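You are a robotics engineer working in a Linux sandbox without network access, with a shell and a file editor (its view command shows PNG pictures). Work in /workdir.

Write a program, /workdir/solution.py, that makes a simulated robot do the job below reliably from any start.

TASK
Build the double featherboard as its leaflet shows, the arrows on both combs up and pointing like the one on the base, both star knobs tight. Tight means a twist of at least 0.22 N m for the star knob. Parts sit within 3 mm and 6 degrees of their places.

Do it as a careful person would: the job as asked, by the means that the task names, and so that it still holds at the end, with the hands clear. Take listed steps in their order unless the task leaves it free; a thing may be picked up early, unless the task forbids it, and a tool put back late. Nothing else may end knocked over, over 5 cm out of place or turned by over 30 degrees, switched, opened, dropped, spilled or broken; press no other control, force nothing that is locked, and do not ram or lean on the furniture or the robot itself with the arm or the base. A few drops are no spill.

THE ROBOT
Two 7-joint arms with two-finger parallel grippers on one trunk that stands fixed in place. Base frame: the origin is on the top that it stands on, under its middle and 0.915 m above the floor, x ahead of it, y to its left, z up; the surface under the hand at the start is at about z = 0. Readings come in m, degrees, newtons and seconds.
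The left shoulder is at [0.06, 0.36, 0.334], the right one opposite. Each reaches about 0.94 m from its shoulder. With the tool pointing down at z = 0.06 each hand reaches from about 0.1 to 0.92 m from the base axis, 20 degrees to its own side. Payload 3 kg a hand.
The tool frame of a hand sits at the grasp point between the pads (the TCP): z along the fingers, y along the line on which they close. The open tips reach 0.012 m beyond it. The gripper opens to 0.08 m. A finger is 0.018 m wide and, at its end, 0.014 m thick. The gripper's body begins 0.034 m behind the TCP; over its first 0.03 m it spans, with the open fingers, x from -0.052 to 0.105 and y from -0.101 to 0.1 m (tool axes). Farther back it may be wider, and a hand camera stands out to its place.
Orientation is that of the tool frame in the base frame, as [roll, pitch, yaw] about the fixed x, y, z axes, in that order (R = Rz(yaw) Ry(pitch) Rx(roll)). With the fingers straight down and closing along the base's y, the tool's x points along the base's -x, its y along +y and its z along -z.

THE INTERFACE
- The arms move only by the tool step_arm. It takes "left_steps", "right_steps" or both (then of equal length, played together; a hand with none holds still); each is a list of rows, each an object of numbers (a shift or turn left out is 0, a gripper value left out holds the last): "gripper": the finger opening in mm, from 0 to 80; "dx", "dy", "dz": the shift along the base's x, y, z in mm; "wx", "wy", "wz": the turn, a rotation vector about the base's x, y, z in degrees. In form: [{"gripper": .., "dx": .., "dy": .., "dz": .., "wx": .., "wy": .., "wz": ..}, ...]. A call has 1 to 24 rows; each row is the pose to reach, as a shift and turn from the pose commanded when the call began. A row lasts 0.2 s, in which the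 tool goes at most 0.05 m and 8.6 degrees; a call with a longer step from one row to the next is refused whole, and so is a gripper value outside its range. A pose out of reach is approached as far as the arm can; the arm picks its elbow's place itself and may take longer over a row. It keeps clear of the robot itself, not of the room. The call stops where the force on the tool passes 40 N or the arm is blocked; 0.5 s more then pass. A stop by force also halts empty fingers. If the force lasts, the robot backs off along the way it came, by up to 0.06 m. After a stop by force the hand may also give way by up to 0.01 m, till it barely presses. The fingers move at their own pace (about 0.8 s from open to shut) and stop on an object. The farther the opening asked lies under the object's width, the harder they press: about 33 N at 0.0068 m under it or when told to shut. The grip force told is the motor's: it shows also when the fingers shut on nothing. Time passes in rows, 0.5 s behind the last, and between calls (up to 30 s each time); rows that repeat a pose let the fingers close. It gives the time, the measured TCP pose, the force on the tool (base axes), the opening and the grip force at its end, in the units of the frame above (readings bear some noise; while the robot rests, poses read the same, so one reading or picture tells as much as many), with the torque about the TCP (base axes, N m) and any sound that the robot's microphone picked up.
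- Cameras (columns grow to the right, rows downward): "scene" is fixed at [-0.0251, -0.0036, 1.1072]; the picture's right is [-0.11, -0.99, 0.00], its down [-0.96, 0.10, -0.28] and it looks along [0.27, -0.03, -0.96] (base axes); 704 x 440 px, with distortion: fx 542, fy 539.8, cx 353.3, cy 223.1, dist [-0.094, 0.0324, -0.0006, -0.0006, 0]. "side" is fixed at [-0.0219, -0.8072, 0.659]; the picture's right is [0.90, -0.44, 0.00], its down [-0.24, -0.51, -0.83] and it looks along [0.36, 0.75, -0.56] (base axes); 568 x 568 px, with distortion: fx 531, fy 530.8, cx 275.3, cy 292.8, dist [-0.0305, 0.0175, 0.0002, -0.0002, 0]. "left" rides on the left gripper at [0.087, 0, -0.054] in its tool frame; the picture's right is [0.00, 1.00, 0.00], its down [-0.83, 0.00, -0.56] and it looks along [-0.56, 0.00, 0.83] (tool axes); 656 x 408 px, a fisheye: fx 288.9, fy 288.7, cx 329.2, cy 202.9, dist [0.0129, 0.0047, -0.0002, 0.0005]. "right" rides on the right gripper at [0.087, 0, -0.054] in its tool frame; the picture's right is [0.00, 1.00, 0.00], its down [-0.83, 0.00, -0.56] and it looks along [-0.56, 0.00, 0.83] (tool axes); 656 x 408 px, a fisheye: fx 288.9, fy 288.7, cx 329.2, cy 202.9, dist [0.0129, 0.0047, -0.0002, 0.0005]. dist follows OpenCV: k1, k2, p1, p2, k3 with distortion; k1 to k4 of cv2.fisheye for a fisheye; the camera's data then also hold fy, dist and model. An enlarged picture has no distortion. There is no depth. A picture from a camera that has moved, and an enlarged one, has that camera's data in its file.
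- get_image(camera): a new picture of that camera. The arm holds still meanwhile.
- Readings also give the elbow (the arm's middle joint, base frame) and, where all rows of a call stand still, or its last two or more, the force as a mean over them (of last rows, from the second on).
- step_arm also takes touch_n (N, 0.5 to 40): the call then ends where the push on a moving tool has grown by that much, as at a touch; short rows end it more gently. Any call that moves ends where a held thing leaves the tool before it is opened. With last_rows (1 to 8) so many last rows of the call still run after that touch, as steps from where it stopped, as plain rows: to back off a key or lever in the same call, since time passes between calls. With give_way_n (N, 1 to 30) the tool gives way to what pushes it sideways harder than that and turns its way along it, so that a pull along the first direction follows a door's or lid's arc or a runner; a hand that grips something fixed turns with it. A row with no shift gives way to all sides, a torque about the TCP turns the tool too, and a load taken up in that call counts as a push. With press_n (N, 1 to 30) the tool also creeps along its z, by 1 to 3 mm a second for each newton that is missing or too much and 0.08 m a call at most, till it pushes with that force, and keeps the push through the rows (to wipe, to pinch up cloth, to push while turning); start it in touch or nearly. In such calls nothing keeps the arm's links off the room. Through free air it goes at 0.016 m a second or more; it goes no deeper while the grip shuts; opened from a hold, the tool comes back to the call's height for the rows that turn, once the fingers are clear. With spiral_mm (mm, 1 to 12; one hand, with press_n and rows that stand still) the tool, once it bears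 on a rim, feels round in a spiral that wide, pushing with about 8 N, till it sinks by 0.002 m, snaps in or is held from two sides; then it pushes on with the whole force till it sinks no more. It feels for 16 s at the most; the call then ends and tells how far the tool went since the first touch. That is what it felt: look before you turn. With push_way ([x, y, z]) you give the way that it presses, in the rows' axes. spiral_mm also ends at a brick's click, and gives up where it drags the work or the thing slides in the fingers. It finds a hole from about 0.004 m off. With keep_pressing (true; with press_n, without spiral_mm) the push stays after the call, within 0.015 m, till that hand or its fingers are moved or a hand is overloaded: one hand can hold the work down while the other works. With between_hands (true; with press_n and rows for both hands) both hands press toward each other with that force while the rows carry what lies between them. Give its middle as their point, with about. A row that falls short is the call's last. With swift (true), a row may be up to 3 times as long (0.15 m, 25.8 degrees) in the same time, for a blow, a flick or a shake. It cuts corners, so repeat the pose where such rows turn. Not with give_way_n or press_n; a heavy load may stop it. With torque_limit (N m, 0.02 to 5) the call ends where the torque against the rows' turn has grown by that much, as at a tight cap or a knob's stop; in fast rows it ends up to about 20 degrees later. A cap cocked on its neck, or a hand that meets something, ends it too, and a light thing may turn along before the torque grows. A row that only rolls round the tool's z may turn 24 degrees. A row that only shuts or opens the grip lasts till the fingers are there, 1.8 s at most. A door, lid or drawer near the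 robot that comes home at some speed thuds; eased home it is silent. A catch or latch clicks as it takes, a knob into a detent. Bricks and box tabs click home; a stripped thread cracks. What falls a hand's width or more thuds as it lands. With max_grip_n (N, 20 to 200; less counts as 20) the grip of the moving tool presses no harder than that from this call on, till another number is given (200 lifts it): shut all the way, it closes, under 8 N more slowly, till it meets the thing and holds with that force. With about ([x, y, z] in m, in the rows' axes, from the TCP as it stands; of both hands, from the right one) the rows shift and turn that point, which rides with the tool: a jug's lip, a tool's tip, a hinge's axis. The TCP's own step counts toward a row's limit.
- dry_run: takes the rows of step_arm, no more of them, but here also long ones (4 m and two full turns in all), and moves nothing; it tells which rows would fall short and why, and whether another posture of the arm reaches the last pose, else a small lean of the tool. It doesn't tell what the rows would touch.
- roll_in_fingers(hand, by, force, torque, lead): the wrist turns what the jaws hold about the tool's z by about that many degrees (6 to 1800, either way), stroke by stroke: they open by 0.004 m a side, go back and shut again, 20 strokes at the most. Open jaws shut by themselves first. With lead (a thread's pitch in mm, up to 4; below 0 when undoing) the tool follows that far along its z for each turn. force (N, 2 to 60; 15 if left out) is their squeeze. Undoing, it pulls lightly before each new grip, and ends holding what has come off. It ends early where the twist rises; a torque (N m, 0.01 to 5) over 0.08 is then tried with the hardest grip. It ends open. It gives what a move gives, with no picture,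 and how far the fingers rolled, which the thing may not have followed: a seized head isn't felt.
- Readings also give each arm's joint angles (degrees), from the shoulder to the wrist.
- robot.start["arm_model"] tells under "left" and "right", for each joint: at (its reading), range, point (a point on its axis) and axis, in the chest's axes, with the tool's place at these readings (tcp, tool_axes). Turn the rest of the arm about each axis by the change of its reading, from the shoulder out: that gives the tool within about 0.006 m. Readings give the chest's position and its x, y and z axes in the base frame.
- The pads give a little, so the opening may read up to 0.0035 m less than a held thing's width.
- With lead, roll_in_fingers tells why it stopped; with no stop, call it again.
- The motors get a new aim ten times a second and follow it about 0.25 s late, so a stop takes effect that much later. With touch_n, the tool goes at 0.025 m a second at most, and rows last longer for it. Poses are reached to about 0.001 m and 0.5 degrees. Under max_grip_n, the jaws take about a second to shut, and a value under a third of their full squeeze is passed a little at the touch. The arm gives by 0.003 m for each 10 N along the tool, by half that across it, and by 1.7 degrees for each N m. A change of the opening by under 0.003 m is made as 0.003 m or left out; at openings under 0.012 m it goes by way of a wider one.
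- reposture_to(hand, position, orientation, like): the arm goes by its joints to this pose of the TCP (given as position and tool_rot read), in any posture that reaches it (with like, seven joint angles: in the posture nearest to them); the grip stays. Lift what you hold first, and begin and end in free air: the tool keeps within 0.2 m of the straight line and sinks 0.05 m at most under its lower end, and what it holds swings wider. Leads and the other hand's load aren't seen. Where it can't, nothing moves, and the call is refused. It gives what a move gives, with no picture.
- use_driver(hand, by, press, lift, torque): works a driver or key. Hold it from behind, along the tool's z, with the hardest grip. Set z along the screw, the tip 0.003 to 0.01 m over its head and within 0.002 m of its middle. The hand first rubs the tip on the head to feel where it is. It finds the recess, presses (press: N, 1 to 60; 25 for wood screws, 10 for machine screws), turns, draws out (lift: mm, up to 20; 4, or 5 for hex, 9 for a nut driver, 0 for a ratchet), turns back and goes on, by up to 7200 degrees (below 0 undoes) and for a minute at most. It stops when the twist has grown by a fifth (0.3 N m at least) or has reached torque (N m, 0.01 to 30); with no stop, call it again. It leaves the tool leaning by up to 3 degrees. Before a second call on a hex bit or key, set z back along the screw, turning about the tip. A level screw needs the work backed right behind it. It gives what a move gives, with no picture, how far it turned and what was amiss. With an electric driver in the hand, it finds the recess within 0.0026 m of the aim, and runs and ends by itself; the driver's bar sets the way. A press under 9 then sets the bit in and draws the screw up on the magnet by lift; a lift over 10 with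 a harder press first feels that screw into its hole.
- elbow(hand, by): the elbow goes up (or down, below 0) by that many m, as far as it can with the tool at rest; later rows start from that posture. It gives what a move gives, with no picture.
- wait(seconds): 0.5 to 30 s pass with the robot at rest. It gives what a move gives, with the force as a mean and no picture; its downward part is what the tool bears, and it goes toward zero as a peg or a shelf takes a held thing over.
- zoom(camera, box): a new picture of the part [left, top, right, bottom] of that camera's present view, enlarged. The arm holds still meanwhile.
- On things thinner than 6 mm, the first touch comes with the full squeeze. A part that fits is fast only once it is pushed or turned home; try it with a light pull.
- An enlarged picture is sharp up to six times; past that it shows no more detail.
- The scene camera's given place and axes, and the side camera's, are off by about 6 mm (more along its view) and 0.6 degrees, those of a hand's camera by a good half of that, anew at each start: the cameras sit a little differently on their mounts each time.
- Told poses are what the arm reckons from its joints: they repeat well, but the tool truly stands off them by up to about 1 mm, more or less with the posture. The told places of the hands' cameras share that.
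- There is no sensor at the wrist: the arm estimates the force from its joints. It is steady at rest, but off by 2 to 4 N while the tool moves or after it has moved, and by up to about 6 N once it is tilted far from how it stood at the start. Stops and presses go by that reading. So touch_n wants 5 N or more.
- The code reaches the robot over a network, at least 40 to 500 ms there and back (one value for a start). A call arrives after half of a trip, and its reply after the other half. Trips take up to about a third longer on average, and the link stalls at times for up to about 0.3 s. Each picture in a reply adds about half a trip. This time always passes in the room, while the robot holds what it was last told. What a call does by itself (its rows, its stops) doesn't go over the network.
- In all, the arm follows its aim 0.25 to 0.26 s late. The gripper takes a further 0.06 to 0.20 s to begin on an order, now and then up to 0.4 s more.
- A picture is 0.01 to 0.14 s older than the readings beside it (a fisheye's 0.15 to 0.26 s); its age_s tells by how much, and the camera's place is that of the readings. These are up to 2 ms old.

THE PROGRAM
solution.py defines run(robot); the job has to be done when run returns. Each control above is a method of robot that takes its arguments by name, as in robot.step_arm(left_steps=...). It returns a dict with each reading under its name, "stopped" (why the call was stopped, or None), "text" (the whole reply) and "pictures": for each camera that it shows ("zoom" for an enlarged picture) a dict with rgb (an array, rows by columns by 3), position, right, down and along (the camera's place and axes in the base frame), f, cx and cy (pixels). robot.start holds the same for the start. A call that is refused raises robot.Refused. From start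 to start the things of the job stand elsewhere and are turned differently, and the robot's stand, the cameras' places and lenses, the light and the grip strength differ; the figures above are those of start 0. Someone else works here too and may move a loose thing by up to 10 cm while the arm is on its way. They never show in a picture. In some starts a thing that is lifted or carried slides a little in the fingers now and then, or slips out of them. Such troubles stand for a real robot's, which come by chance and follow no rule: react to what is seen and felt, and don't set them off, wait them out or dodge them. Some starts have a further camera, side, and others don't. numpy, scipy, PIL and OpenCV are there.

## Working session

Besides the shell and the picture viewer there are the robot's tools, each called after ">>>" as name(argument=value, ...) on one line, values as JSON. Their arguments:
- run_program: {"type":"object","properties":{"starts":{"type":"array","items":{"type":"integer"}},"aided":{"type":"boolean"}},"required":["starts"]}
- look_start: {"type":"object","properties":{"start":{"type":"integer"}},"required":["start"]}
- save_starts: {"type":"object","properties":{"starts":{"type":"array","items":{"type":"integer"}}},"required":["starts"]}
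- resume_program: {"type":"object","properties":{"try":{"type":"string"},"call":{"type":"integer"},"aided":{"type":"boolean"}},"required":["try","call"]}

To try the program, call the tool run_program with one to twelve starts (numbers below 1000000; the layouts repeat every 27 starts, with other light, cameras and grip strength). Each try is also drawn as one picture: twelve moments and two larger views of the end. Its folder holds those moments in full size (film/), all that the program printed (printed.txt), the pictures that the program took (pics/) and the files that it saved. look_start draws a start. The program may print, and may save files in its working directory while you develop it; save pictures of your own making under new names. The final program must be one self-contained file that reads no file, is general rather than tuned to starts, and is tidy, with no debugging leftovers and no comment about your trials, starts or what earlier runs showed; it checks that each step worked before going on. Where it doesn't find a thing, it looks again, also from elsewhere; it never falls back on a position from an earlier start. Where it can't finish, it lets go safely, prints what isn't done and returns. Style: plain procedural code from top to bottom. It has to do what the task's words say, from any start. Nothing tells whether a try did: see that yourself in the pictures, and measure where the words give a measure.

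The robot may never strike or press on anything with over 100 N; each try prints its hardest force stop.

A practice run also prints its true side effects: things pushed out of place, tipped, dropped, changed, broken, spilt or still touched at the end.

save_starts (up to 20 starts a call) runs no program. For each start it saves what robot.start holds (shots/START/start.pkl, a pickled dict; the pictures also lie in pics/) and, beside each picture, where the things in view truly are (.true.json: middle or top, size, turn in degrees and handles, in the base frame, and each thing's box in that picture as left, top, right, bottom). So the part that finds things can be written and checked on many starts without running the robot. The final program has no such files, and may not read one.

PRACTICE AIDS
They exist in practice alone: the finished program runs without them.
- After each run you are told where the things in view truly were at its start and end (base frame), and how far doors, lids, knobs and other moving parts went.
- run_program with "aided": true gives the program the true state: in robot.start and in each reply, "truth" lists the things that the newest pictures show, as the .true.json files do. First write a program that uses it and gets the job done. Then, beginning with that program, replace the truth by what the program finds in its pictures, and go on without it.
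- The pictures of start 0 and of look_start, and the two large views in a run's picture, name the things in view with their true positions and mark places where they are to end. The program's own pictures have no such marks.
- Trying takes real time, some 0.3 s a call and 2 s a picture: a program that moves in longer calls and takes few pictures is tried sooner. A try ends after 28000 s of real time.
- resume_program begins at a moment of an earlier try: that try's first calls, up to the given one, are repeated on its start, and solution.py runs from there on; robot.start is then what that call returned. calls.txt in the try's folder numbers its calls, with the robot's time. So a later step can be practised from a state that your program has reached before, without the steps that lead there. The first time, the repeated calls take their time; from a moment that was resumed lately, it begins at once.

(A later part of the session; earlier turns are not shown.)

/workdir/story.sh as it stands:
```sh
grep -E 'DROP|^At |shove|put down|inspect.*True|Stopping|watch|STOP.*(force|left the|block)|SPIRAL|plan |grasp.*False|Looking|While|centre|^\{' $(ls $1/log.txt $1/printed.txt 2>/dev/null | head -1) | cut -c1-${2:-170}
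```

```bash
cd /workdir; cat src/e_room.py src/f_look.py src/h_plan.py
```

```text
# ---------------------------------------------------------------- the bench

BOARD_SIZE = np.array([0.31, 0.76, 0.012])
BOARD_TOP = 0.012
WALL_ASIDE = 0.59
RISERS = [(x, -0.235) for x in (-0.09, 0)] + [(x, 0.234 + y) for x in (-0.075, 0.055) for y in (-0.045, 0.045)]


def ground_blocks():
    """The bench top, the kit board and the risers on it."""
    blocks = [block([0, 0, -0.5], [4, 4, 1]), block([0, 0, BOARD_TOP / 2], BOARD_SIZE)]
    blocks += [block([x, y, BOARD_TOP + 0.004], [0.043, 0.012, 0.008]) for x, y in RISERS]
    return [(now.board @ T, half) for T, half in blocks]


def room_blocks():
    """The space round the kit board that the arms keep out of: walls, leaflets, other gear, the camera's post."""
    lean = turn([0, 1, 0], 36)
    around = [block([0, WALL_ASIDE + 0.5, 1], [4, 1, 3]), block([0.87, 0, 1], [1, 4, 3]),
              block(np.array([0.172, 0.05, 0]) + lean @ [0.05, 0, 0.165], [0.1, 0.94, 0.34], lean),
              block([0.22, -0.53, 0.04], [0.2, 0.17, 0.09]), block([-0.04, -0.75, 0.04], [0.15, 0.4, 0.08]),
              block([0.1, -1.09, 0.09], [0.5, 1.0, 0.18])]
    camera_post = [block([-0.04, 0, 0.6], [0.14, 0.09, 1.2]), block([0, 0, 0.03], [0.15, 0.11, 0.06])]
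    return [(now.board @ T, half) for T, half in around] + camera_post


def riders(kind, T, level=False):
    """The parts that are fitted on a thing that stands at T: as they were last seen, or else pressed level."""
    return [Record(kind=part.kind, T=T @ (pose(part.spot) if level and part.kind == "comb" else part.T))
            for part in now.fitted.values() if kind == "base"]


def known(but=None, level=False):
    """All parts whose places are known, except those in the hands."""
    things = [thing for thing in now.things if thing is not but]
    return things + [part for thing in things for part in riders(thing.kind, thing.T, level)]


def blocks_of(things):
    return [(thing.T @ T, half) for thing in things for T, half in SHAPES[thing.kind].blocks]


def obstacles(but=None, level=False):
    return ground_blocks() + room_blocks() + blocks_of(known(but, level))


def bearers(things):
    """The blocks on which a small part may lie."""
    return ground_blocks() + blocks_of(thing for thing in things if thing.kind in LARGE)

# ---------------------------------------------------------------- taking pictures

def hand_hiders(hand):
    """Blocks for the fingers and the gripper's body, which hide things from the cameras."""
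    half, T = 500 * opening(hand), tool(hand)
    pieces = [mm_block(-30, 24, -104, 104, -100, -34)]
    for side in (-1, 1):
        for y0, y1, z0, z1 in ((-1, 15.5, -8, 13), (5, 23, -17, -6), (12, 29, -36, -15)):
            pieces.append(mm_block(-11, 11, *sorted((side * (half + y0), side * (half + y1))), z0, z1))
    return [(T @ place, size) for place, size in pieces]


def label(picture, camera):
    return dict(picture, camera=camera, hiders=[piece for hand in HANDS for piece in hand_hiders(hand)])


def photo(camera):
    settle()
    return label(now.robot.get_image(camera=camera)["pictures"][camera], camera)


def eye(camera):
    """The camera's pose at this moment."""
    first = now.first[camera]
    return tool(camera) @ now.seat[camera] @ now.mount[camera] if camera in HANDS else camera_pose(first)


def close_up(camera, centre, reach):
    """An enlarged picture of what lies within reach of centre."""
    settle()
    lens, target = now.first[camera], apply(inverse(eye(camera)), centre)
    across = unit(np.cross([0, 1, 0], target))
    ring = circle(reach, 12)
    uv = through_lens(lens, target + ring[:, :1] * across + ring[:, 1:] * unit(np.cross(target, across)))
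    height, width = lens["rgb"].shape[:2]
    low, high = np.maximum(uv.min(0) - 4, 0), np.minimum(uv.max(0) + 4, [width, height])
    if (high - low).min() < 12 or (high - low).max() > 400:
        return photo(camera)
    return label(now.robot.zoom(camera=camera, box=[int(v) for v in (*low, *high)])["pictures"]["zoom"], camera)


def view_of(camera, centre, reach):
    """A view of what lies within reach of centre, about as fine as the camera's enlarged picture."""
    distance = np.linalg.norm(centre - eye(camera)[:3, 3])
    return make_view(close_up(camera, centre, reach), centre, reach, max(reach / 280, distance / 800))


def calibrate(hand, picture):
    """Finds how a hand's camera sits on its mount from where it sees the open fingers. Tells whether it found them."""
    T, C = tool(hand), camera_pose(picture)
    view = make_view(dict(picture, hiders=[]), T[:3, 3], 0.08, 0.0003)
    axes = view.T[:3, :3]
    matches = [slide_match(view, "pads", shifted(T, depth * axes[:, 2]), 0.012, normal=axes[:, 2])
               for depth in np.linspace(-0.018, 0.018, 25)]
    seen = refine(view, "pads", best_of(matches)[1], [5, 5, 5, 0.3, 0.3, 0.3], axes, (4, 3, 2, 2))
    if support(view, "pads", seen) < 0.6:
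        return False
    now.mount[hand] = now.mount[hand] @ inverse(C) @ T @ inverse(seen) @ C
    return True


# ---------------------------------------------------------------- planning
# A grip says how a hand holds a part: its kind, its pose T in the tool frame, and the width between the fingers.

TOP_COMB = PLATE + COMB + SPACER

# The places on the base, in the leaflet's order. The upper comb leans its weight a little back onto the spacers.
PLACES = [Record(name=name, kind=name.split()[-1], spot=np.array(spot)) for name, spot in (
    ("lower comb", (0, 0, PLATE)),
    ("first spacer", (0, STUD_Y, PLATE + COMB)), ("second spacer", (0, -STUD_Y, PLATE + COMB)),
    ("upper comb", (-0.0009, 0, TOP_COMB)),
    ("first washer", (0, STUD_Y, TOP_COMB + COMB)), ("second washer", (0, -STUD_Y, TOP_COMB + COMB)),
    ("first knob", (0, -STUD_Y, TOP_COMB + COMB + WASHER)), ("second knob", (0, STUD_Y, TOP_COMB + COMB + WASHER)))]
UPPER_COMB, KNOBS = PLACES[3], PLACES[6:]

THREAD_START = STUD_TOP - 0.005
HUB, KNOB_HEAD = 0.0192, mm_block(-20, 20, -20, 20, 12, 24)
HOVER = 0.08
LEANS = (0, 10, -10, 22, -22, 28, 35, -35, -42, -48)
RESTS = {"comb": (0, 180), "spacer": (0, 90), "washer": (0,), "knob": (0, 90, 180)}


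def across(first, step):
    return [turn(UP, a)[:, 0] for a in range(first, 180, step)]


# Where the fingers may close on a part: point, direction, width, how far the TCP may stand back from the point, a cost.
PINCHES = {
    "comb": [((0.0145, y, 0.007), (1, 0, 0), 0.056, (0.009, 0.0115), 1000 * abs(y))
             for y in (0, -0.03, 0.03, -0.052, 0.052)]
    + [((x, 0, 0.007), UP, COMB, (0.002, 0.007), 60) for x in (0, 0.028)],
    "spacer": [((0, 0, 0.01), way, 0.022, (0.007, 0.0095), 0) for way in across(0, 15)]
    + [((0, 0, 0.01), UP, SPACER, (0.005, 0.008), 60)],
    "washer": [((0, 0, 0.001), way, 0.024, (0.007, 0.0135), 0) for way in across(0, 15)],
    "knob": [((0, 0, 0.018), way, 0.0355, (0.003, 0.0085), 0) for way in across(30, 60)]
    + [((0, 0, 0.018), way, 0.039, (0.003, 0.0085), 40) for way in across(0, 60)]
    + [((0, 0, 0.002), way, HUB, (0.005, 0.008), 40) for way in across(0, 30)]}


def base_pose():
    if not lying("base"):
        raise Trouble("the base is not where it was")
    return lying("base")[0].T


def backed(T, distance):
    return T @ pose([0, 0, -distance])


def right_way_up(kind, T, up=UP):
    """A ring has no top and no front: of its equal poses, the one with z most nearly up and y across that."""
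    if kind not in RINGS:
        return T
    z = T[:3, 2] * (1 if T[:3, 2] @ up >= 0 else -1)
    y = unit(np.cross(z, [1, 0, 0]) if angle(z, up) < 8 else np.cross(up, z))
    axes = np.c_[np.cross(y, z), y, z]
    return pose(middle_of(kind, T) - axes @ SHAPES[kind].middle, axes)


def grip_at(kind, T, pinch, axes, blocks):
    """The best grip on a part at T for a hand with these axes that closes on that pinch, or None."""
    point, _, width, backs, _ = pinch
    around = blocks + [(T @ KNOB_HEAD[0], KNOB_HEAD[1])] * (width == HUB)
    # Leaning fingers that stand on the ground reach a flat part only with their low corner.
    slope = axes[:, 0] @ T[:3, 2]
    ways = [(k, aside) for k in range(len(backs)) for aside in (0, -0.004, 0.004, -0.007, 0.007)
            if backs[k] < FINGERTIP or 0.009 * abs(slope) - aside * slope < 0.0008]
    poses, options = [pose(apply(T, point) + axes @ [aside, 0, -backs[k]], axes) for k, aside in ways], []
    room_when_shut = tool_clearance(poses, hand_balls(width), blocks) + 0.001
    for spare in (0.018, 0.008):
        balls = hand_balls(min(width + spare, WIDEST))
        for (k, aside), at, room in zip(ways, poses, np.minimum(tool_clearance(poses, balls, around), room_when_shut)):
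            cost = 60 * k + 8000 * abs(aside) + 5000 * (0.018 - spare) + 20000 * max(0, 0.005 - room)
            options += [(cost, at, spare, backs[k], balls)] if room > 0.0012 else []
    points, shut = apply(T, SHAPES[kind].edges[::2, :3]), hand_balls(width + 0.004)
    for cost, at, spare, back, balls in cheapest_first(options)[:4]:
        way_in = tool_clearance([backed(at, d) for d in (0.02, 0.05, HOVER)], balls, blocks)
        if (way_in > (0.002, 0.004, 0.012)).all() and ball_gaps(points, apply(at, shut[:, :3]), shut[:, 3]).min() > 0:
            return Record(kind=kind, T=inverse(at) @ T, width=width, opening=width + spare, cost=cost,
                          feels=back > FINGERTIP)
    return None


def grips_on(kind, T, blocks):
    """The grips that an open hand can take on a part at T, the best first; each has its cost and its opening."""
    grips, blocks = [], [one for one in blocks if distance_to_blocks(T[None, :3, 3], [one])[0] < 0.25]
    for pinch in PINCHES[kind]:
        way = T[:3, :3] @ pinch[1]
        for y, lean in itertools.product((way, -way) if abs(way[2]) < 0.35 else (), LEANS):
            z = unit(y * y[2] - UP)
            grip = grip_at(kind, T, pinch, np.c_[np.cross(y, z), y, z] @ turn([0, 1, 0], -lean), blocks)
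            if grip:
                grip.cost += pinch[4] + 2 * abs(lean)
                grips.append(grip)
    return sorted(grips, key=lambda grip: grip.cost)


FREE_GRIPS = {kind: grips_on(kind, pose(UP), []) for kind in ("comb", "knob")}


def tool_for(grip, place, yaw):
    """The tool's pose that has a part at its place, or a knob at the start of its thread. A comb fixes the yaw."""
    T = base_pose() @ pose(np.r_[place.spot[:2], THREAD_START] if grip.kind == "knob" else place.spot)
    if grip.kind != "comb":
        T = pose(T[:3, 3], turn(UP, yaw + 90 - heading(grip.T[1, :3])))
    return T @ inverse(grip.T)


def viewpoint_for(grip, place, seat):
    """The tool's pose from which the camera sees both the part in the hand and the studs."""
    height = STUD_TOP + 0.022 - (THREAD_START if grip.kind == "knob" else place.spot[2])
    return shifted(seat, base_pose()[:3, :3] @ [0.09 * (grip.kind == "comb"), 0, height])


def hides_base(hand, grip, at):
    """Whether the part in a hand at that pose keeps its camera from seeing the base's arrow."""
    arrow_rim, camera = apply(base_pose(), BASE_ARROW[:, :3]), (at @ now.seat[hand])[:3, 3]
    return behind_shape(arrow_rim, camera, grip.kind, at @ grip.T, 0.002).mean() > 0.6


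def plan_fitting(hand, grip, place, near):
    """How a hand with that grip best brings the part to its place, or None."""
    lean = angle(grip.T[:3, 2], -UP)
    if lean > (9 if grip.kind == "knob" else 36):
        return None
    blocks, balls, plans = obstacles(level=True), hand_balls(min(grip.width + 0.012, WIDEST)), []
    for yaw in (0,) if grip.kind == "comb" else (0, 30, -30, 60, -60, 90, -90, 135, -135, 180):
        if plans and abs(yaw) > abs(plans[0].yaw) + 30:
            break
        seat = tool_for(grip, place, yaw)
        viewpoint = viewpoint_for(grip, place, seat)
        drops = np.array([0] if grip.kind == "knob" else [0, 0.002, 0.004, 0.006, 0.008])
        room = tool_clearance([shifted(seat, drop * UP) for drop in drops], balls, blocks)
        if grip.kind == "knob":
            full_turn = [tool_for(grip, place, a) for a in range(0, 360, 20)]
            room = room.clip(max=tool_clearance(full_turn, balls, blocks).min())
        prices = np.where(room > 0.0008, 12000 * drops + 15000 * np.maximum(0, 0.004 - room), np.inf)
        can_see = tool_clearance([viewpoint], balls, blocks)[0] > 0.015 and not hides_base(hand, grip, viewpoint)
        if np.isfinite(prices.min()) and can_see:
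            found = best_posture(hand, [viewpoint, seat], blocks, near)
            if found:
                plans.append(Record(cost=found[0] + prices.min() + 0.7 * abs(yaw) + lean, posture=found[1],
                                    yaw=yaw, drop=drops[prices.argmin()]))
    return cheapest(plans)


def plan_meeting(giver, grip, theirs, near):
    """The postures in which two hands best meet, pointing at each other, with a part between them. Or None."""
    taker, blocks, plans = other(giver), obstacles(), []
    for y, spin in itertools.product((0, -0.14, 0.14), range(5, 360, 90)):
        middle = np.array([now.board[0, 3] + 0.06, y, 0.23])
        at = pose(middle, turn([1, 0, 0], -90 * MIRROR[giver]) @ turn(UP, spin))
        at_theirs = at @ grip.T @ inverse(theirs.T)
        rooms = [tool_clearance([T], cover_with(held), blocks)[0] for T, held in ((at, grip), (at_theirs, theirs))]
        if min(rooms) < 0.025:
            continue
        giving = best_posture(giver, [at, backed(at, HOVER)], blocks, near)
        taking = giving and best_posture(taker, [backed(at_theirs, HOVER), at_theirs], blocks, joints(taker))
        if taking:
            cost = giving[0] + taking[0] + 500 * max(0, 0.15 - abs(y - base_pose()[1, 3]))
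            plans.append(Record(cost=cost, giving=giving[1], taking=taking[1], grip=theirs))
    return cheapest(plans)


def plan_handover(giver, grip, place, near):
    """How a part that is held from below best goes over to the other hand, so that this one can fit it. Or None."""
    if angle(grip.T[:3, 2], UP) > 36 or grip.kind not in FREE_GRIPS:
        return None
    mine, options = hand_balls(min(grip.width + 0.018, WIDEST)), []
    for theirs in FREE_GRIPS[grip.kind]:
        if options and theirs.cost > options[0][1].cost + 25:
            break
        balls = hand_balls(min(theirs.opening, WIDEST))
        centres = np.array([apply(backed(grip.T @ inverse(theirs.T), d), balls[:, :3]) for d in (0, 0.02)])
        if (ball_gaps(centres, mine[:, :3], mine[:, 3]) - balls[:, 3]).min() > 0.004:
            fitting = plan_fitting(other(giver), theirs, place, joints(other(giver)))
            if fitting:
                options.append((fitting.cost + theirs.cost, theirs))
    for cost, theirs in cheapest_first(options):
        meeting = plan_meeting(giver, grip, theirs, near)
        if meeting:
            meeting.cost += cost
            return meeting
    return None


def free_spots(kind, start):
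    """Spots on the kit board with room for a part: away from other things and the arms' columns, and near start."""
    grid = np.array(list(itertools.product(np.linspace(-0.1, 0.1, 9), np.linspace(-0.32, 0.32, 25), [BOARD_TOP])))
    spots = apply(now.board, grid)
    room = distance_to_blocks(spots + 0.004 * UP, obstacles()[2:]) - (0.04 if kind == "comb" else 0.02)
    from_base = np.linalg.norm((spots - base_pose()[:3, 3])[:, :2], axis=1)
    from_column = np.min([np.linalg.norm((spots - SHOULDER[hand])[:, :2], axis=1) for hand in HANDS], 0)
    cost = (np.linalg.norm((spots - start)[:, :2], axis=1) + 2 * np.abs(grid[:, 0] + 0.01)
            + 8 * np.maximum(0, 0.05 - room) + 3 * np.maximum(0, 0.2 - from_base)
            + 5 * np.maximum(0, 0.32 - from_column))
    chosen = []
    for k in np.argsort(cost):
        if room[k] > 0.005 and from_base[k] > 0.14 and all(apart(spots[k], spot) > 0.055 for spot in chosen):
            chosen.append(spots[k])
    return chosen[:8]


def effort_to_stand_up(kind, T, blocks):
    """What it costs a hand to get at a part on its side, leaning far over its top end so as to stand it up."""
    costs = [np.inf]
    for top, hand in itertools.product((T[:3, 2], -T[:3, 2])[:1 + (kind == "spacer")], HANDS):
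        at = pose(middle_of(kind, T) + 0.01 * UP, tool_axes(heading(top), LEANS[-1]))
        if tool_clearance([at, backed(at, HOVER)], hand_balls(0.05), blocks).min() > 0.005:
            costs += (best_posture(hand, [backed(at, HOVER), at], blocks, joints(hand)) or [])[:1]
    return min(costs)


def plan_setting_down(hand, grip, rest, near, slack=15):
    """How a hand best puts a part on the kit board, tilted by about that angle of rest. Or None."""
    blocks, balls = obstacles(), hand_balls(min(grip.width + 0.012, WIDEST))
    tilts = {lean: angle((tool_axes(0, lean) @ grip.T[:3, :3])[:, 2], UP) for lean in (0, *range(-48, 36, 4), 35)}
    misses = {lean: abs((min(tilt, 180 - tilt) if grip.kind in RINGS else tilt) - rest) for lean, tilt in tilts.items()}
    leans = sorted((lean for lean in misses if misses[lean] <= slack), key=lambda lean: misses[lean] + 0.2 * abs(lean))
    spots = free_spots(grip.kind, tool_at(hand, near)[:3, 3]) if leans else []
    for lean, spot in itertools.product(leans[:1] + leans[2::2], spots):
        plans = []
        for yaw in range(-135, 181, 45):
            T = lay(grip.kind, tool_axes(yaw, lean) @ grip.T[:3, :3], spot)
            poses = [shifted(T @ inverse(grip.T), drop * UP) for drop in (0, 0.003, 0.006)]
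            poses = [at for at, room in zip(poses, tool_clearance(poses, balls, blocks)) if room > 0.0008]
            if poses and distance_to_blocks(apply(T, SHAPES[grip.kind].edges[::4, :3]), blocks[2:]).min() > 0.008:
                found = best_posture(hand, [shifted(poses[0], HOVER * UP), poses[0]], blocks, near)
                cost = found[0] + (effort_to_stand_up(grip.kind, T, blocks) if rest == 90 else 0) if found else np.inf
                if np.isfinite(cost):
                    plans.append(Record(cost=cost + 6 * misses[lean], posture=found[1], at=poses[0], T=T))
        if plans:
            return cheapest(plans)
    return None


def plan_picking(thing, place):
    """The best hand, grip and posture for a part: to fit it, to pass it to the other hand, or to put it down better."""
    T, blocks = right_way_up(thing.kind, thing.T), obstacles(but=thing)
    grips = grips_on(thing.kind, T, blocks)
    sequels = [(plan_fitting, place), (plan_handover, place)] if thing.kind == place.kind else []
    sequels += [(plan_setting_down, rest) for rest in RESTS[thing.kind]]
    starts = {}
    for awkward, (plan_sequel, aim) in itertools.product((False, True), sequels):
        plans = []
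        for number, grip in enumerate(grips):
            if (grip.cost > 200) != awkward:
                continue
            if plans and grip.cost > plans[0].grip.cost + 35:
                break
            at = T @ inverse(grip.T)
            for hand in HANDS:
                if any(tried == hand and is_close(at, where) for tried, where in now.failed_grasps):
                    continue
                if (number, hand) not in starts:
                    starts[number, hand] = best_posture(hand, [backed(at, HOVER), at], blocks, joints(hand))
                start = starts[number, hand]
                if start and all(grip.cost + start[0] < plan.first_cost + 50 for plan in plans):
                    sequel = plan_sequel(hand, grip, aim, start[1])
                    if sequel:
                        plans.append(Record(first_cost=grip.cost + start[0], cost=grip.cost + start[0] + sequel.cost,
                                            hand=hand, grip=grip, posture=start[1], at=at, sequel=plan_sequel))
        if plans:
            return cheapest(plans)
    if now.failed_grasps:
        now.failed_grasps = []
        return plan_picking(thing, place)
    raise NoRoom(f"no hand can take the {thing.kind} at {T[:3, 3].round(3)}")


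def plan_pushing(thing, way, distance, blocks):
    """How the shut fingers of a hand best push a part that far along that way; one on edge is pushed over. Or None."""
    points, middle = apply(thing.T, SHAPES[thing.kind].edges[:, :3]), middle_of(thing.kind, thing.T)
    bottom, top = points[:, 2].min(), points[:, 2].max()
    heights = np.arange(top - 0.02 if top - bottom > 0.04 else bottom + 0.002, max(top - 0.007, bottom + 0.003), 0.006)
    asides = (0, 0.012, -0.012, 0.022, -0.022) if thing.kind == "comb" else (0,)
    across_way, balls, options = np.cross(UP, way), hand_balls(0.002), []
    for height, aside in itertools.product(heights, asides):
        ahead = (np.abs((points - middle) @ across_way - aside) < 0.017) & (points[:, 2] > height - 0.003)
        if not ahead.any() or len(options) > 5:
            continue
        start = middle + aside * across_way - (((middle - points[ahead]) @ way).max() + 0.023) * way
        for yaw, lean in itertools.product((0, 90, 180, 270), (0, 20, -20, -35)):
            at = pose([*start[:2], height + FINGERTIP + 0.003 * (lean != 0)], tool_axes(heading(way) + yaw, lean))
            stations = [shifted(at, HOVER * UP), at, shifted(at, (distance + 0.009) * way)]
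            path = [shifted(at, d * way) for d in np.arange(0, distance + 0.01, 0.008)]
            path += [shifted(T, z * UP) for T in stations[1:] for z in (0.02, 0.05, HOVER)]
            starts_clear = tool_clearance([at], balls, blocks_of([thing]))[0] > 0.002
            if starts_clear and tool_clearance(path, balls, blocks).min() > 0.001:
                options.append((4000 * abs(aside) + 2 * abs(lean), stations))
    plans = []
    for (cost, stations), hand in itertools.product(cheapest_first(options)[:4], HANDS):
        found = best_posture(hand, stations, blocks, joints(hand))
        if found:
            plans.append(Record(cost=cost + found[0] / 2, hand=hand, posture=found[1], at=stations[1],
                                way=way, distance=distance))
    return cheapest(plans)


def plan_shoving(thing):
    """How a part that no hand can take is best pushed to where one can, or at least to more room. Or None."""
    kind, options, plans = thing.kind, [], []
    blocks = [one for one in obstacles(but=thing) if distance_to_blocks(thing.T[None, :3, 3], [one])[0] < 0.4]
    points = apply(thing.T, SHAPES[kind].edges[::3, :3]) + 0.005 * UP
    on_edge = kind == "comb" and abs(thing.T[2, 2]) < 0.5
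    distances = (0.04, 0.08, 0.125) if kind == "comb" else (0.025, 0.05, 0.09)
    for bearing, distance in itertools.product(range(0, 360, 30), distances):
        way = base_pose()[:3, :3] @ turn(UP, bearing)[:, 0]
        path = points + np.arange(0, distance + 0.001, 0.005)[:, None, None] * way
        rooms = np.array([distance_to_blocks(path, [one]).min(1) for one in blocks])
        if (rooms.min(1) > np.minimum(rooms[:, 0], 0.003) - 0.002).all():
            end = apply(inverse(now.board), middle_of(kind, thing.T) + distance * way)
            off_board = (np.abs(end[:2]) > BOARD_SIZE[:2] / 2 - 0.02).any()
            squareness = 10 * abs(way @ thing.T[:3, 2]) if on_edge else 4 * np.abs(way @ thing.T[:3, :2]).max()
            gain = 3000 * min(0.03, rooms[2:, -1].min()) + 100 * squareness * (kind == "comb")
            options.append((400 * distance + 150 * off_board - gain, way, distance))
    for cost, way, distance in cheapest_first(options):
        plan = len(plans) < 4 and plan_pushing(thing, way, distance, blocks)
        if plan:
            grips = [] if on_edge else grips_on(kind, right_way_up(kind, shifted(thing.T, distance * way)), blocks)
            plan.cost += cost + min([250] + [grip.cost for grip in grips])
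            plans.append(plan)
    return cheapest(plans)
```

```bash
cd /workdir; cat src/i_hand.py src/k_run.py
```

```text
# ---------------------------------------------------------------- handling parts

def look_closely(hand, thing):
    """Measures a part anew from the hand that hovers over it, unless others hide it. Tells whether it is there."""
    kind, others = thing.kind, known(but=thing)
    middle = middle_of(kind, thing.T)
    view = view_of(hand, middle, SHAPES[kind].radius + 0.03)
    if visible_edges(view, kind, thing.T, others)[3] < 0.3:
        dbg('hover hidden')  #DBG
        return True
    if kind == "comb":
        merit, T = fit_large(view, kind, thing.T, others)
    else:
        merit, T = identify(view, kind, view_pixels(view, middle), 0.018, others, WAYS[kind][0], earlier=[thing.T])
    flip = np.diag([1, 1, 1] if T[2, 2] > 0 else [1, -1, -1])
    for ground in surfaces(middle_of(kind, T), UP, SHAPES[kind].radius * 0.8, others):
        on_ground = inverse(ground) @ T
        flat = ground @ lay(kind, upright(on_ground[:3, :3] @ flip) @ flip, middle_of(kind, on_ground) * [1, 1, 0])
        if turn_between(flat, T) < 8 and abs(middle_of(kind, flat)[2] - middle_of(kind, T)[2]) < 0.004:
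            T = refine(view, kind, flat, [8, 8, 0.1, 0.1, 0.1, 10], ground[:3, :3], (8, 5, 3, 2, 2), others)
            break
    dbg('hover', hand, kind, f'{merit:.2f}', 'then', f'{support(view, kind, T, others):.2f}', 'colour', has_its_colour(view, kind, T, others), 'at', middle_of(kind, T), 'moved', 1000 * (middle_of(kind, T) - middle_of(kind, thing.T)), 'tilt', round(angle(T[:3, 2], UP))); draw(view, [(kind, T, others)], 'hover')  #DBG
    thing.T = T
    twins = [one for one in others if one.kind == kind and apart(middle_of(kind, one.T), middle_of(kind, T)) < 0.01]
    return merit > FAIR[kind] and not twins


def slid_poses(picture, kind, start, at):
    """The poses into which a part can have slid or turned in a hand that is at that pose; the best matches first."""
    grain, step, most = (0.0007, 1.5, 21) if kind == "comb" else (0.0004, 5, 45)
    view, matches = make_view(picture, middle_of(kind, start), SHAPES[kind].radius + 0.025, grain), []
    slips = np.array(list(itertools.product(range(-16, 17), [0], range(-12, 13)))) @ at[:3, :3].T / 1000
    for degrees in np.arange(-most, most + 1, step):
        T = at @ pose(axes=turn([0, 1, 0], degrees)) @ inverse(at) @ start
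        points, _, normals, share = visible_edges(view, kind, T)
        if len(points) > 15:
            match = (sample(view.soft, view_pixels(view, points + slips[:, None])) * doubled(normals)).sum(-1).mean(1)
            matches.append((match.max() * min(1.0, share / 0.5), shifted(T, slips[match.argmax()])))
    return [T for _, T in best_first(matches)]


def look_at_held(hand):
    """Measures how the part sits in the fingers now, for it may have slid. Tells whether that could be seen."""
    settle()
    grip, at = now.held[hand], tool(hand)
    kind, expected = grip.kind, at @ grip.T
    view = view_of(hand, middle_of(kind, expected), SHAPES[kind].radius + 0.015)
    slack = [2, 0.5, 2, 4 if kind == "washer" else 1, 6, 2]

    def fitted(guess):
        T = refine(view, kind, guess, slack, at[:3, :3], searches=(12, 8, 5, 3, 2, 2))
        return support(view, kind, T), T

    merit, T = fitted(expected)
    first = merit  #DBG
    if merit < SURE:
        guesses = [guess for guess in slid_poses(view.picture, kind, T, at)
                   if kind != "washer" or has_its_colour(view, kind, guess, ())]
        merit, T = best_of([(merit + 0.08, T)] + [fitted(guess) for guess in [T] + guesses[:6]])
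    dbg('held', hand, kind, f'{first:.2f} {merit:.2f}', 'shift', 1000 * (middle_of(kind, T) - middle_of(kind, expected)) @ at[:3, :3], 'turn', Rotation.from_matrix(T[:3, :3] @ expected[:3, :3].T).as_rotvec(degrees=True) @ at[:3, :3]); draw(view, [(kind, T, ())], 'held')  #DBG
    if merit > 0.3:
        grip.T = right_way_up(kind, inverse(at) @ T, -UP)
    return merit > 0.2


def is_near(hand, T, posture):
    """Whether a short straight move brings the hand to that pose and about to that posture."""
    return is_close(tool(hand), T) and joint_distance(joints(hand), posture) < 40


def feel_toward(hand, T):
    """Moves gently to T. Tells whether the hand got there without meeting anything."""
    for _ in range(2):
        if not slide(hand, T, stride=0.003, rest=1, touch_n=8):
            return True
    return apart(tool(hand)[:3, 3], T[:3, 3]) < 0.003


def lower(hand, by, touch, stride=0.0015):
    """Lowers the hand by that much, or till it touches. Tells whether it touched."""
    return by > 0 and bool(slide(hand, shifted(tool(hand), -by * UP), stride=stride, rest=1, touch_n=touch))


def rise(hand, height):
    if tool(hand)[2, 3] < height:
        glide(hand, shifted(tool(hand), (height - tool(hand)[2, 3]) * UP), stride=0.015)


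def grasp(hand, grip, at):
    """From the pose that hovers over it, goes to a part and shuts the fingers on it."""
    set_grip(hand, grip.opening)
    glide(hand, backed(at, HOVER))
    glide(hand, backed(at, 0.025))
    settle()
    arrived = feel_toward(hand, at)
    if arrived:
        lower(hand, 0.009 * grip.feels, touch=6, stride=0.0005)
        set_grip(hand, 0)
    dbg('grasp', hand, grip.kind, arrived, 'opening', opening(hand), 'off', 1000 * (inverse(tool(hand)) @ at)[:3, 3])  #DBG
    if not arrived or not -0.0045 < opening(hand) - grip.width < 0.0045:
        set_grip(hand, grip.opening)
        glide(hand, backed(at, HOVER))
        raise Trouble(f"the {hand} hand got no proper hold of a {grip.kind}")
    short_by = (inverse(tool(hand)) @ at)[:3, 3]
    now.held[hand] = Record(kind=grip.kind, width=opening(hand), T=shifted(grip.T, short_by * [1, 0, 1]))


def release(hand, spare=0.012):
    grip, now.held[hand] = now.held[hand], None
    set_grip(hand, grip.width + spare)


def pick_up(thing, place):
    """Takes a part from the bench and lifts it. Returns the hand."""
    now.spot, plan = middle_of(thing.kind, thing.T), None
    try:
        plan = plan_picking(thing, place)
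        for _ in range(3):
            dbg('plan', plan.hand, thing.kind, plan.sequel.__name__, 'lean', round(angle(plan.at[:3, 2], -UP)), 'yaw', round(heading(plan.at[:3, 1]) - 90), 'cost', round(plan.grip.cost), round(plan.cost))  #DBG
            travel(plan.hand, plan.posture)
            if not look_closely(plan.hand, thing):
                raise Trouble(f"the {thing.kind} is not where it was")
            plan = plan_picking(thing, place)
            if is_near(plan.hand, backed(plan.at, HOVER), plan.posture):
                break
        else:
            travel(plan.hand, plan.posture)
        grasp(plan.hand, plan.grip, plan.at)
    except Trouble as trouble:
        now.failed_grasps += [(plan.hand, plan.at)] if plan else []
        now.misses += [] if isinstance(trouble, Refusal) else [now.spot]
        raise
    finally:
        forget(thing)
    rise(plan.hand, plan.at[2, 3] + 0.02)
    glide(plan.hand, backed(plan.at, HOVER), stride=0.015)
    return plan.hand


def shove(thing):
    """Pushes a part with the shut fingers to where a hand can take it."""
    plan = plan_shoving(thing)
    if plan is None:
        raise Trouble(f"the {thing.kind} can neither be taken nor pushed clear")
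    dbg('shove', plan.hand, thing.kind, plan.way * plan.distance, 'lean', round(angle(plan.at[:3, 2], -UP)), 'at', plan.at[:3, 3])  #DBG
    hand = plan.hand
    travel(hand, plan.posture)
    set_grip(hand, 0)
    glide(hand, shifted(plan.at, 0.03 * UP))
    feel_toward(hand, plan.at)
    lower(hand, 0.009 * (thing.kind == "washer"), touch=6, stride=0.0005)
    slide(hand, shifted(tool(hand), (plan.distance + 0.009) * plan.way), stride=0.004, touch_n=14)
    now.spot = middle_of(thing.kind, thing.T) + plan.distance * plan.way
    slide(hand, shifted(tool(hand), 0.003 * UP - 0.005 * plan.way))
    rise(hand, plan.at[2, 3] + HOVER)


def hand_over(giver, plan):
    """Passes the part to the other hand. Returns that hand."""
    taker, grip = other(giver), now.held[giver]
    travel(giver, plan.giving)
    set_grip(taker, plan.grip.opening)
    follow_way(taker, plan.taking)
    look_at_held(giver)
    at = tool(giver) @ grip.T @ inverse(plan.grip.T)
    if not is_near(taker, backed(at, HOVER), plan.taking):
        found = best_posture(taker, [backed(at, HOVER), at], obstacles(), joints(taker))
        follow_way(taker, found[1] if found else plan.taking)
    grasp(taker, plan.grip, at)
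    release(giver, 0.018)
    glide(giver, backed(tool(giver), HOVER))
    return taker


def put_down(hand):
    """Puts the part in a hand on a free spot of the kit board, upright if that can be done."""
    grip = now.held[hand]
    look_at_held(hand)
    ways = [(rest, 18) for rest in RESTS[grip.kind]] + [(0, 180)]
    plan = next(filter(None, (plan_setting_down(hand, grip, rest, joints(hand), slack) for rest, slack in ways)), None)
    if plan is None:
        raise Trouble(f"there is no spot for the {grip.kind} in the {hand} hand")
    dbg('put down', hand, grip.kind, 'tilt', round(angle(plan.T[:3, 2], UP)), 'at', middle_of(grip.kind, plan.T), 'lean', round(angle(plan.at[:3, 2], -UP)))  #DBG
    travel(hand, plan.posture)
    glide(hand, shifted(plan.at, 0.02 * UP))
    if not lower(hand, 0.016, touch=8, stride=0.003):
        lower(hand, 0.008, touch=6, stride=0.0006)
    T = tool(hand) @ grip.T
    release(hand)
    add_thing(grip.kind, T, 1.0)
    glide(hand, backed(tool(hand), 0.03))
    rise(hand, plan.at[2, 3] + HOVER)


# ---------------------------------------------------------------- the job

HALVES = {"left": (-0.025, 0.19, BOARD_TOP), "right": (-0.025, -0.25, BOARD_TOP)}


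def begin(robot):
    now.robot, now.reply, now.is_still, now.random = robot, robot.start, True, np.random.default_rng(0)
    now.held, now.things, now.fitted, now.tight, now.comb_off = dict.fromkeys(HANDS), [], {}, set(), 0.0
    now.board, now.board_colour, now.spot, now.misses, now.failed_grasps = None, {}, None, [], []
    now.mount = {camera: np.eye(4) for camera in robot.start["pictures"]}
    now.first = {camera: label(picture, camera) for camera, picture in robot.start["pictures"].items()}
    now.seat = {hand: inverse(tool(hand)) @ camera_pose(now.first[hand]) for hand in HANDS}


def survey():
    """Finds the kit board, then looks over each half of it with the hand of that side."""
    calibrated = {hand: calibrate(hand, now.first[hand]) for hand in HANDS}
    now.board = find_board(now.first.values())
    if now.board is None:
        for hand in HANDS:
            slide(hand, shifted(tool(hand), [0, -0.12 * MIRROR[hand], 0.08]), touch_n=10)
        now.board = find_board([photo(camera) for camera in now.first])
    if now.board is None:
        raise DeadEnd("the kit board is not to be seen")
    for hand, centre in HALVES.items():
        overlook([hand], apply(now.board, centre), 0.45)
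        if not calibrated[hand]:
            calibrate(hand, photo(hand))
        scan(hand, apply(now.board, centre), 0.22)


def look_on_top(hand, target):
    """Notes the small parts that are missing, if they have come down on the large ones round the target."""
    if any(missing(kind) > 0 for kind in SMALL):
        find_small(view_of(hand, target, 0.13), target, 0.1, thorough=True, on_top=True)


def look_round(target, distance, reach, yaw=0, slant=0, thorough=False):
    """Looks afresh at what lies within reach of the target, on loose combs too. Returns the hand that looked."""
    hand = overlook(HANDS, target, distance, yaw, slant)
    scan(hand, target, reach, thorough)
    for comb in lying("comb"):
        if apart(comb.T[:3, 3], target) < reach:
            look_on_top(hand, middle_of("comb", comb.T))
    return hand


def weed_out():
    """Has a nearer look at each spacer that was only faintly seen, for from afar a corner may pass for one."""
    for thing in lying("spacer"):
        if thing.merit < SURE:
            spot, thing.merit = middle_of(thing.kind, thing.T), SURE
            if not look_closely(overlook(HANDS, spot, 0.19, slant=20), thing):
                forget(thing)
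                now.misses += [spot, spot]


def look_over_base(place, yaw=0, slant=25):
    """Looks closely at the base: whether the part for a place is on, how the top comb lies, what lies loose on top."""
    target = apply(base_pose(), [0, 0, place.spot[2]])
    hand = overlook(HANDS, target, 0.26, yaw, slant)
    inspect(hand, place)
    for comb in [comb for comb in PLACES if comb.kind == "comb" and comb.name in now.fitted][-1:]:
        merit, T, _ = look_at_place(hand, comb)
        now.fitted[comb.name].T = T if merit > FAIR["comb"] else now.fitted[comb.name].T
    look_on_top(hand, target)
    if missing("comb") > 0:
        find_comb_on_base(hand, base_pose())
    dbg('on top', hand, [(t.kind, (1000 * middle_of(t.kind, t.T)).round().astype(int).tolist(), round(angle(t.T[:3, 2], UP)), round(float(t.merit), 2)) for t in now.things if np.linalg.norm(t.T[:3, 3] - target) < 0.15])  #DBG


def search(kind, place):
    """Looks over the bench, ever more closely and from other sides, till all parts of this kind have turned up."""
    wide = [(centre, 0.45, 0.22, 0, 0, False) for centre in HALVES.values()]
    outer = [((x, y, 0), 0.4, 0.2, 0, 0, False) for x, y in ((-0.2, 0), (-0.05, -0.5), (0, 0.45))]
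    close = [((-0.02, y, BOARD_TOP), 0.33, 0.17, yaw, 15, True) for yaw in (60, -60) for y in (0, -0.28, 0.28)]
    for centre, distance, reach, yaw, slant, thorough in wide + outer + close:
        if missing(kind) <= 0:
            return
        if (centre, distance, reach, yaw, slant, thorough) == close[0]:
            now.misses = []
        try:
            look_round(apply(now.board, centre), distance, reach, yaw, slant, thorough)
            weed_out()
            if missing(kind) > 0 and lying("base") and abs(centre[1]) < 0.1:
                look_over_base(place, 2 * yaw, 2 * slant)
                weed_out()
        except Trouble as trouble:
            print("Looking on, as", trouble)
    if not lying(kind) and place.name not in now.fitted:
        raise DeadEnd(f"no {kind} is to be found")


def in_the_way_of(place):
    """The loose parts that lie where a part, or the fingers that bring it, have to go."""
    x, y, z = 1000 * place.spot
    bounds = (-42, 71, -80, 80, -5) if place.kind == "comb" else (x - 38, x + 38, y - 38, y + 38, z + 1)
    space = mm_block(*bounds, 200)
    to_base = inverse(base_pose())
    return [thing for thing in now.things if thing.kind != "base"
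            and distance_to_blocks(apply(to_base @ thing.T, SHAPES[thing.kind].edges[:, :3]), [space]).min() < 0.002]


def bring_part(place):
    """Picks up the part for a place and fits it. One that is in the way, or lies badly, is put down better instead."""
    weed_out()
    search("base", place)
    if not in_the_way_of(place):
        search(place.kind, place)
    if place.name in now.fitted:
        return
    thing = (in_the_way_of(place) + lying(place.kind))[0]
    try:
        hand = pick_up(thing, place)
    except NoRoom as trouble:
        shove(thing)
        raise Trouble(f"{trouble}, so it was pushed")
    for _ in range(2):
        grip = now.held[hand]
        if grip.kind != place.kind or in_the_way_of(place):
            break
        plan = plan_fitting(hand, grip, place, joints(hand))
        if plan:
            return fit(hand, place, plan)
        plan = plan_handover(hand, grip, place, joints(hand))
        if not plan:
            break
        hand = hand_over(hand, plan)
    put_down(hand)


def free_hands():
    """Lifts the hands clear of the work and puts down what they hold."""
    for hand in sorted(HANDS, key=lambda hand: now.held[hand] is not None):
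        if not now.held[hand] and opening(hand) < 0.03:
            set_grip(hand, 0.03)
        if tool(hand)[2, 2] > -0.5 and not now.held[hand]:
            slide(hand, backed(tool(hand), 0.05), touch_n=10)
        rise(hand, 0.135)
        if now.held[hand]:
            put_down(hand)


def take_stock(place):
    """After some trouble: frees the hands and looks at what lies where it happened."""
    target, bases = np.r_[now.spot[:2], BOARD_TOP], lying("base")
    free_hands()
    hand = look_round(target, 0.38, 0.19, thorough=missing("comb") > 0)
    if bases and not lying("base") and missing("comb") > 0:
        find_comb_on_base(hand, bases[0].T)
        confirm_large(hand, "base", bases[0].T)
    search("base", place)
    if apart(base_pose()[:3, 3], target) < 0.2:
        look_over_base(place)


def attempt(step, place):
    """Takes a step of the work at a place. After a trouble it takes stock, till that goes well."""
    for task in [step] + [take_stock] * 5:
        try:
            return task(place)
        except Trouble as trouble:
            print(f"At the {place.name}: {trouble}")
    raise DeadEnd(f"there is no way to go on with the {place.name}")


def work_at(place):
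    """Works at a place till it is done."""
    for _ in range(14):
        attempt(tighten if place.name in now.fitted else bring_part, place)
        if place.name in (now.tight if place.kind == "knob" else now.fitted):
            return
    raise DeadEnd(f"the {place.name} kept going wrong")


def let_go():
    """Sets down what the hands still hold, just where they are."""
    for hand in HANDS:
        if now.held[hand]:
            lower(hand, tool(hand)[2, 3], touch=6, stride=0.004)
            release(hand)
            rise(hand, tool(hand)[2, 3] + HOVER)


def finish():
    """Leaves both hands empty and clear of the work."""
    for step in (free_hands, let_go, lambda: park("left"), lambda: park("right")):
        try:
            step()
        except Trouble as trouble:
            print("While clearing the hands:", trouble)


def run(robot):
    begin(robot)
    try:
        survey()
        for place in PLACES[:-1]:
            work_at(place)
        for _ in range(3):
            if now.comb_off > 0.002:
                attempt(true_up, KNOBS[0])
                work_at(KNOBS[0])
        work_at(KNOBS[1])
        # Tightening the second knob may have eased the first.
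        work_at(KNOBS[0])
    except (Trouble, DeadEnd) as reason:
        print("Stopping:", reason)
    if now.board is not None:
        finish()
    dbg('crept', np.percentile([c[0] for c in now.crept], [50, 90, 100]), np.percentile([c[1] for c in now.crept], [50, 90, 100]), len(now.crept))  #DBG
    undone = [f"the {place.name} is not fitted" for place in PLACES if place.name not in now.fitted]
    undone += [f"the {place.name} is not tight" for place in KNOBS if place.name not in now.tight]
    undone += ["the upper comb is not centred"] if now.comb_off > 0.003 else []
    print("Not done: " + ", ".join(undone) if undone else "The featherboard is built and both knobs are tight.")
```

```bash
cd /workdir; cat exp/q7.py; cat exp/ld.py; sh story.sh runs/046_start192 220 | tail -50
```

```text
from ld import *
import pickle,time,json
st=pickle.load(open("/workdir/shots/"+sorted(__import__("os").listdir("/workdir/shots"))[0]+"/start.pkl","rb"))
class R: start=st
begin(R)
d=load('/workdir/runs/046_start192/v057_695_hover.pkl')
k=lying('knob')[0]; T=d['items'][0][1]
m=middle_of('knob',T)
k.T=pose([0.2005,-0.4236,m[2]],turn(UP,15))@pose(-m)@T
print(k.T)
blocks=obstacles(but=k)
gs=grips_on('knob',k.T,blocks)
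print(len(gs))
for g in gs[:40]:
    at=k.T@inverse(g.T)
    print(round(g.cost),'z',at[:3,2].round(2),'y',at[:3,1].round(1),[(best_posture(h,[backed(at,HOVER),at],blocks,joints(h)) or [None])[0] for h in HANDS],[len(postures_for(h,at)) for h in HANDS])
p=np.array([0.2005,-0.4236,0.02])
for lean in (0,15,30,45,60):
  for bearing in range(0,360,30) if lean else (0,):
    z=turn(UP,bearing)@turn([0,1,0],-lean)@-UP
    res=[]
    for spin in range(0,360,45):
        at=pose(p,swing(-UP,z)@tool_axes(spin))
        if tool_clearance([at,backed(at,HOVER)],hand_balls(0.002),blocks).min()>0.001:
            for h in HANDS:
                f=best_posture(h,[backed(at,HOVER),at],blocks,joints(h))
                if f: res.append((h[0],spin,round(f[0])))
    if res: print(lean,bearing,z.round(2),res)
import sys,pickle,glob,numpy as np,cv2
sys.path.insert(0,'/workdir')
import core
from core import *
np.set_printoptions(precision=2,suppress=True,linewidth=200)
def load(f):
    d=pickle.load(open(f,'rb'))
    now.mount=d['mount']; now.board=d['board']; now.things=d['things']; now.fitted=d['fitted']; now.held=d['held']; now.board_colour=d['colour']; now.reply=d['reply']; now.misses=[]; now.failed_grasps=[]
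    d['view']=make_view(d['picture'],d['centre'],d['reach'],d['grain'])
    return d
def show(view,items):
    im=np.clip(255*(view.image/np.percentile(view.image,99.5))**0.8,0,255).astype(np.uint8)[:,:,::-1].copy()
    for kind,T,others in items:
        for u in visible_edges(view,kind,T,others)[1]: cv2.circle(im,tuple(u.round().astype(int)),1,(0,0,255),-1)
    return im
[24] plan right comb plan_fitting lean 11 yaw 90 cost 68 224
[40] plan right comb plan_fitting lean 22 yaw 90 cost 96 249
At the lower comb: the base is not where it was
[69] put down right comb tilt 2 at [ 0.3858 -0.2701  0.0218] lean 20
[107] plan right comb plan_fitting lean 10 yaw -135 cost 20 142
[116] plan right comb plan_fitting lean 0 yaw 45 cost 20 206
[164] centre [-0.3  0.5 17.9] 0.16029475018336217
[170] inspect right lower comb 0.67 True off [0.1 1.2 3.6] tilt 12.8 yaw -0.1
[170] plan right spacer plan_fitting lean 0 yaw -255 cost 4 123
[218] inspect right first spacer 0.66 True off [-0.1121  0.0545 -0.0855] tilt 0.4 yaw 0.0
[218] plan right spacer plan_fitting lean 0 yaw 30 cost 7 125
[261] inspect right second spacer 0.61 True off [ 0.2652  0.1874 -0.0137] tilt 0.2 yaw 0.0
[261] plan left comb plan_handover lean 10 yaw -90 cost 20 301
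[342] centre [-0.1  0.6 50. ] 1.3766344808047744
[349] centre [-1.   0.5 50.2] 0.19959222037266408
[354] inspect right upper comb 0.67 True off [0.  0.6 3. ] tilt 15.3 yaw -0.0
[354] plan left washer plan_fitting lean 0 yaw 15 cost 18 261
[394] SPIRAL {} [ 0.  45.5 73.5] [] [-4.9, 1.8, -1.2]
[400] inspect left first washer 0.76 True off [0.2 0.4 2.3] tilt 13.9 yaw -0.1
[400] plan left washer plan_fitting lean 0 yaw 15 cost 23 214
[434] SPIRAL {} [ -0.1 -45.   73.6] [] [-2.6, -0.6, -0.6]
[440] inspect left second washer 0.84 True off [0.3 0.2 1.1] tilt 6.9 yaw -0.0
[440] plan left knob plan_fitting lean 0 yaw -60 cost 0 57
[490] inspect left first knob 0.64 True off [-0.7  0.1  6.4] tilt 0.4 yaw 44.4
[500] inspect right first knob 0.61 True off [-0.4  0.3  6.5] tilt 0.2 yaw 44.5
[682] inspect right first knob 0.59 True off [-0.1964  0.4534 -0.3698] tilt 0.1 yaw 10.6
[682] watch 0.68 [ 1.1  0.8 -0.3] tilt 0.3 yaw -1.1
[682] plan right knob plan_setting_down lean 22 yaw -90 cost 141 459
At the second knob: the right hand got no proper hold of a knob
At the second knob: the knob can neither be taken nor pushed clear
At the second knob: the knob can neither be taken nor pushed clear
At the second knob: the knob can neither be taken nor pushed clear
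At the second knob: the knob can neither be taken nor pushed clear
At the second knob: the knob can neither be taken nor pushed clear
At the second knob: the knob can neither be taken nor pushed clear
At the second knob: the knob can neither be taken nor pushed clear
At the second knob: the knob can neither be taken nor pushed clear
At the second knob: the knob can neither be taken nor pushed clear
At the second knob: the knob can neither be taken nor pushed clear
At the second knob: the knob can neither be taken nor pushed clear
At the second knob: the knob can neither be taken nor pushed clear
At the second knob: the knob can neither be taken nor pushed clear
Stopping: the second knob kept going wrong
```

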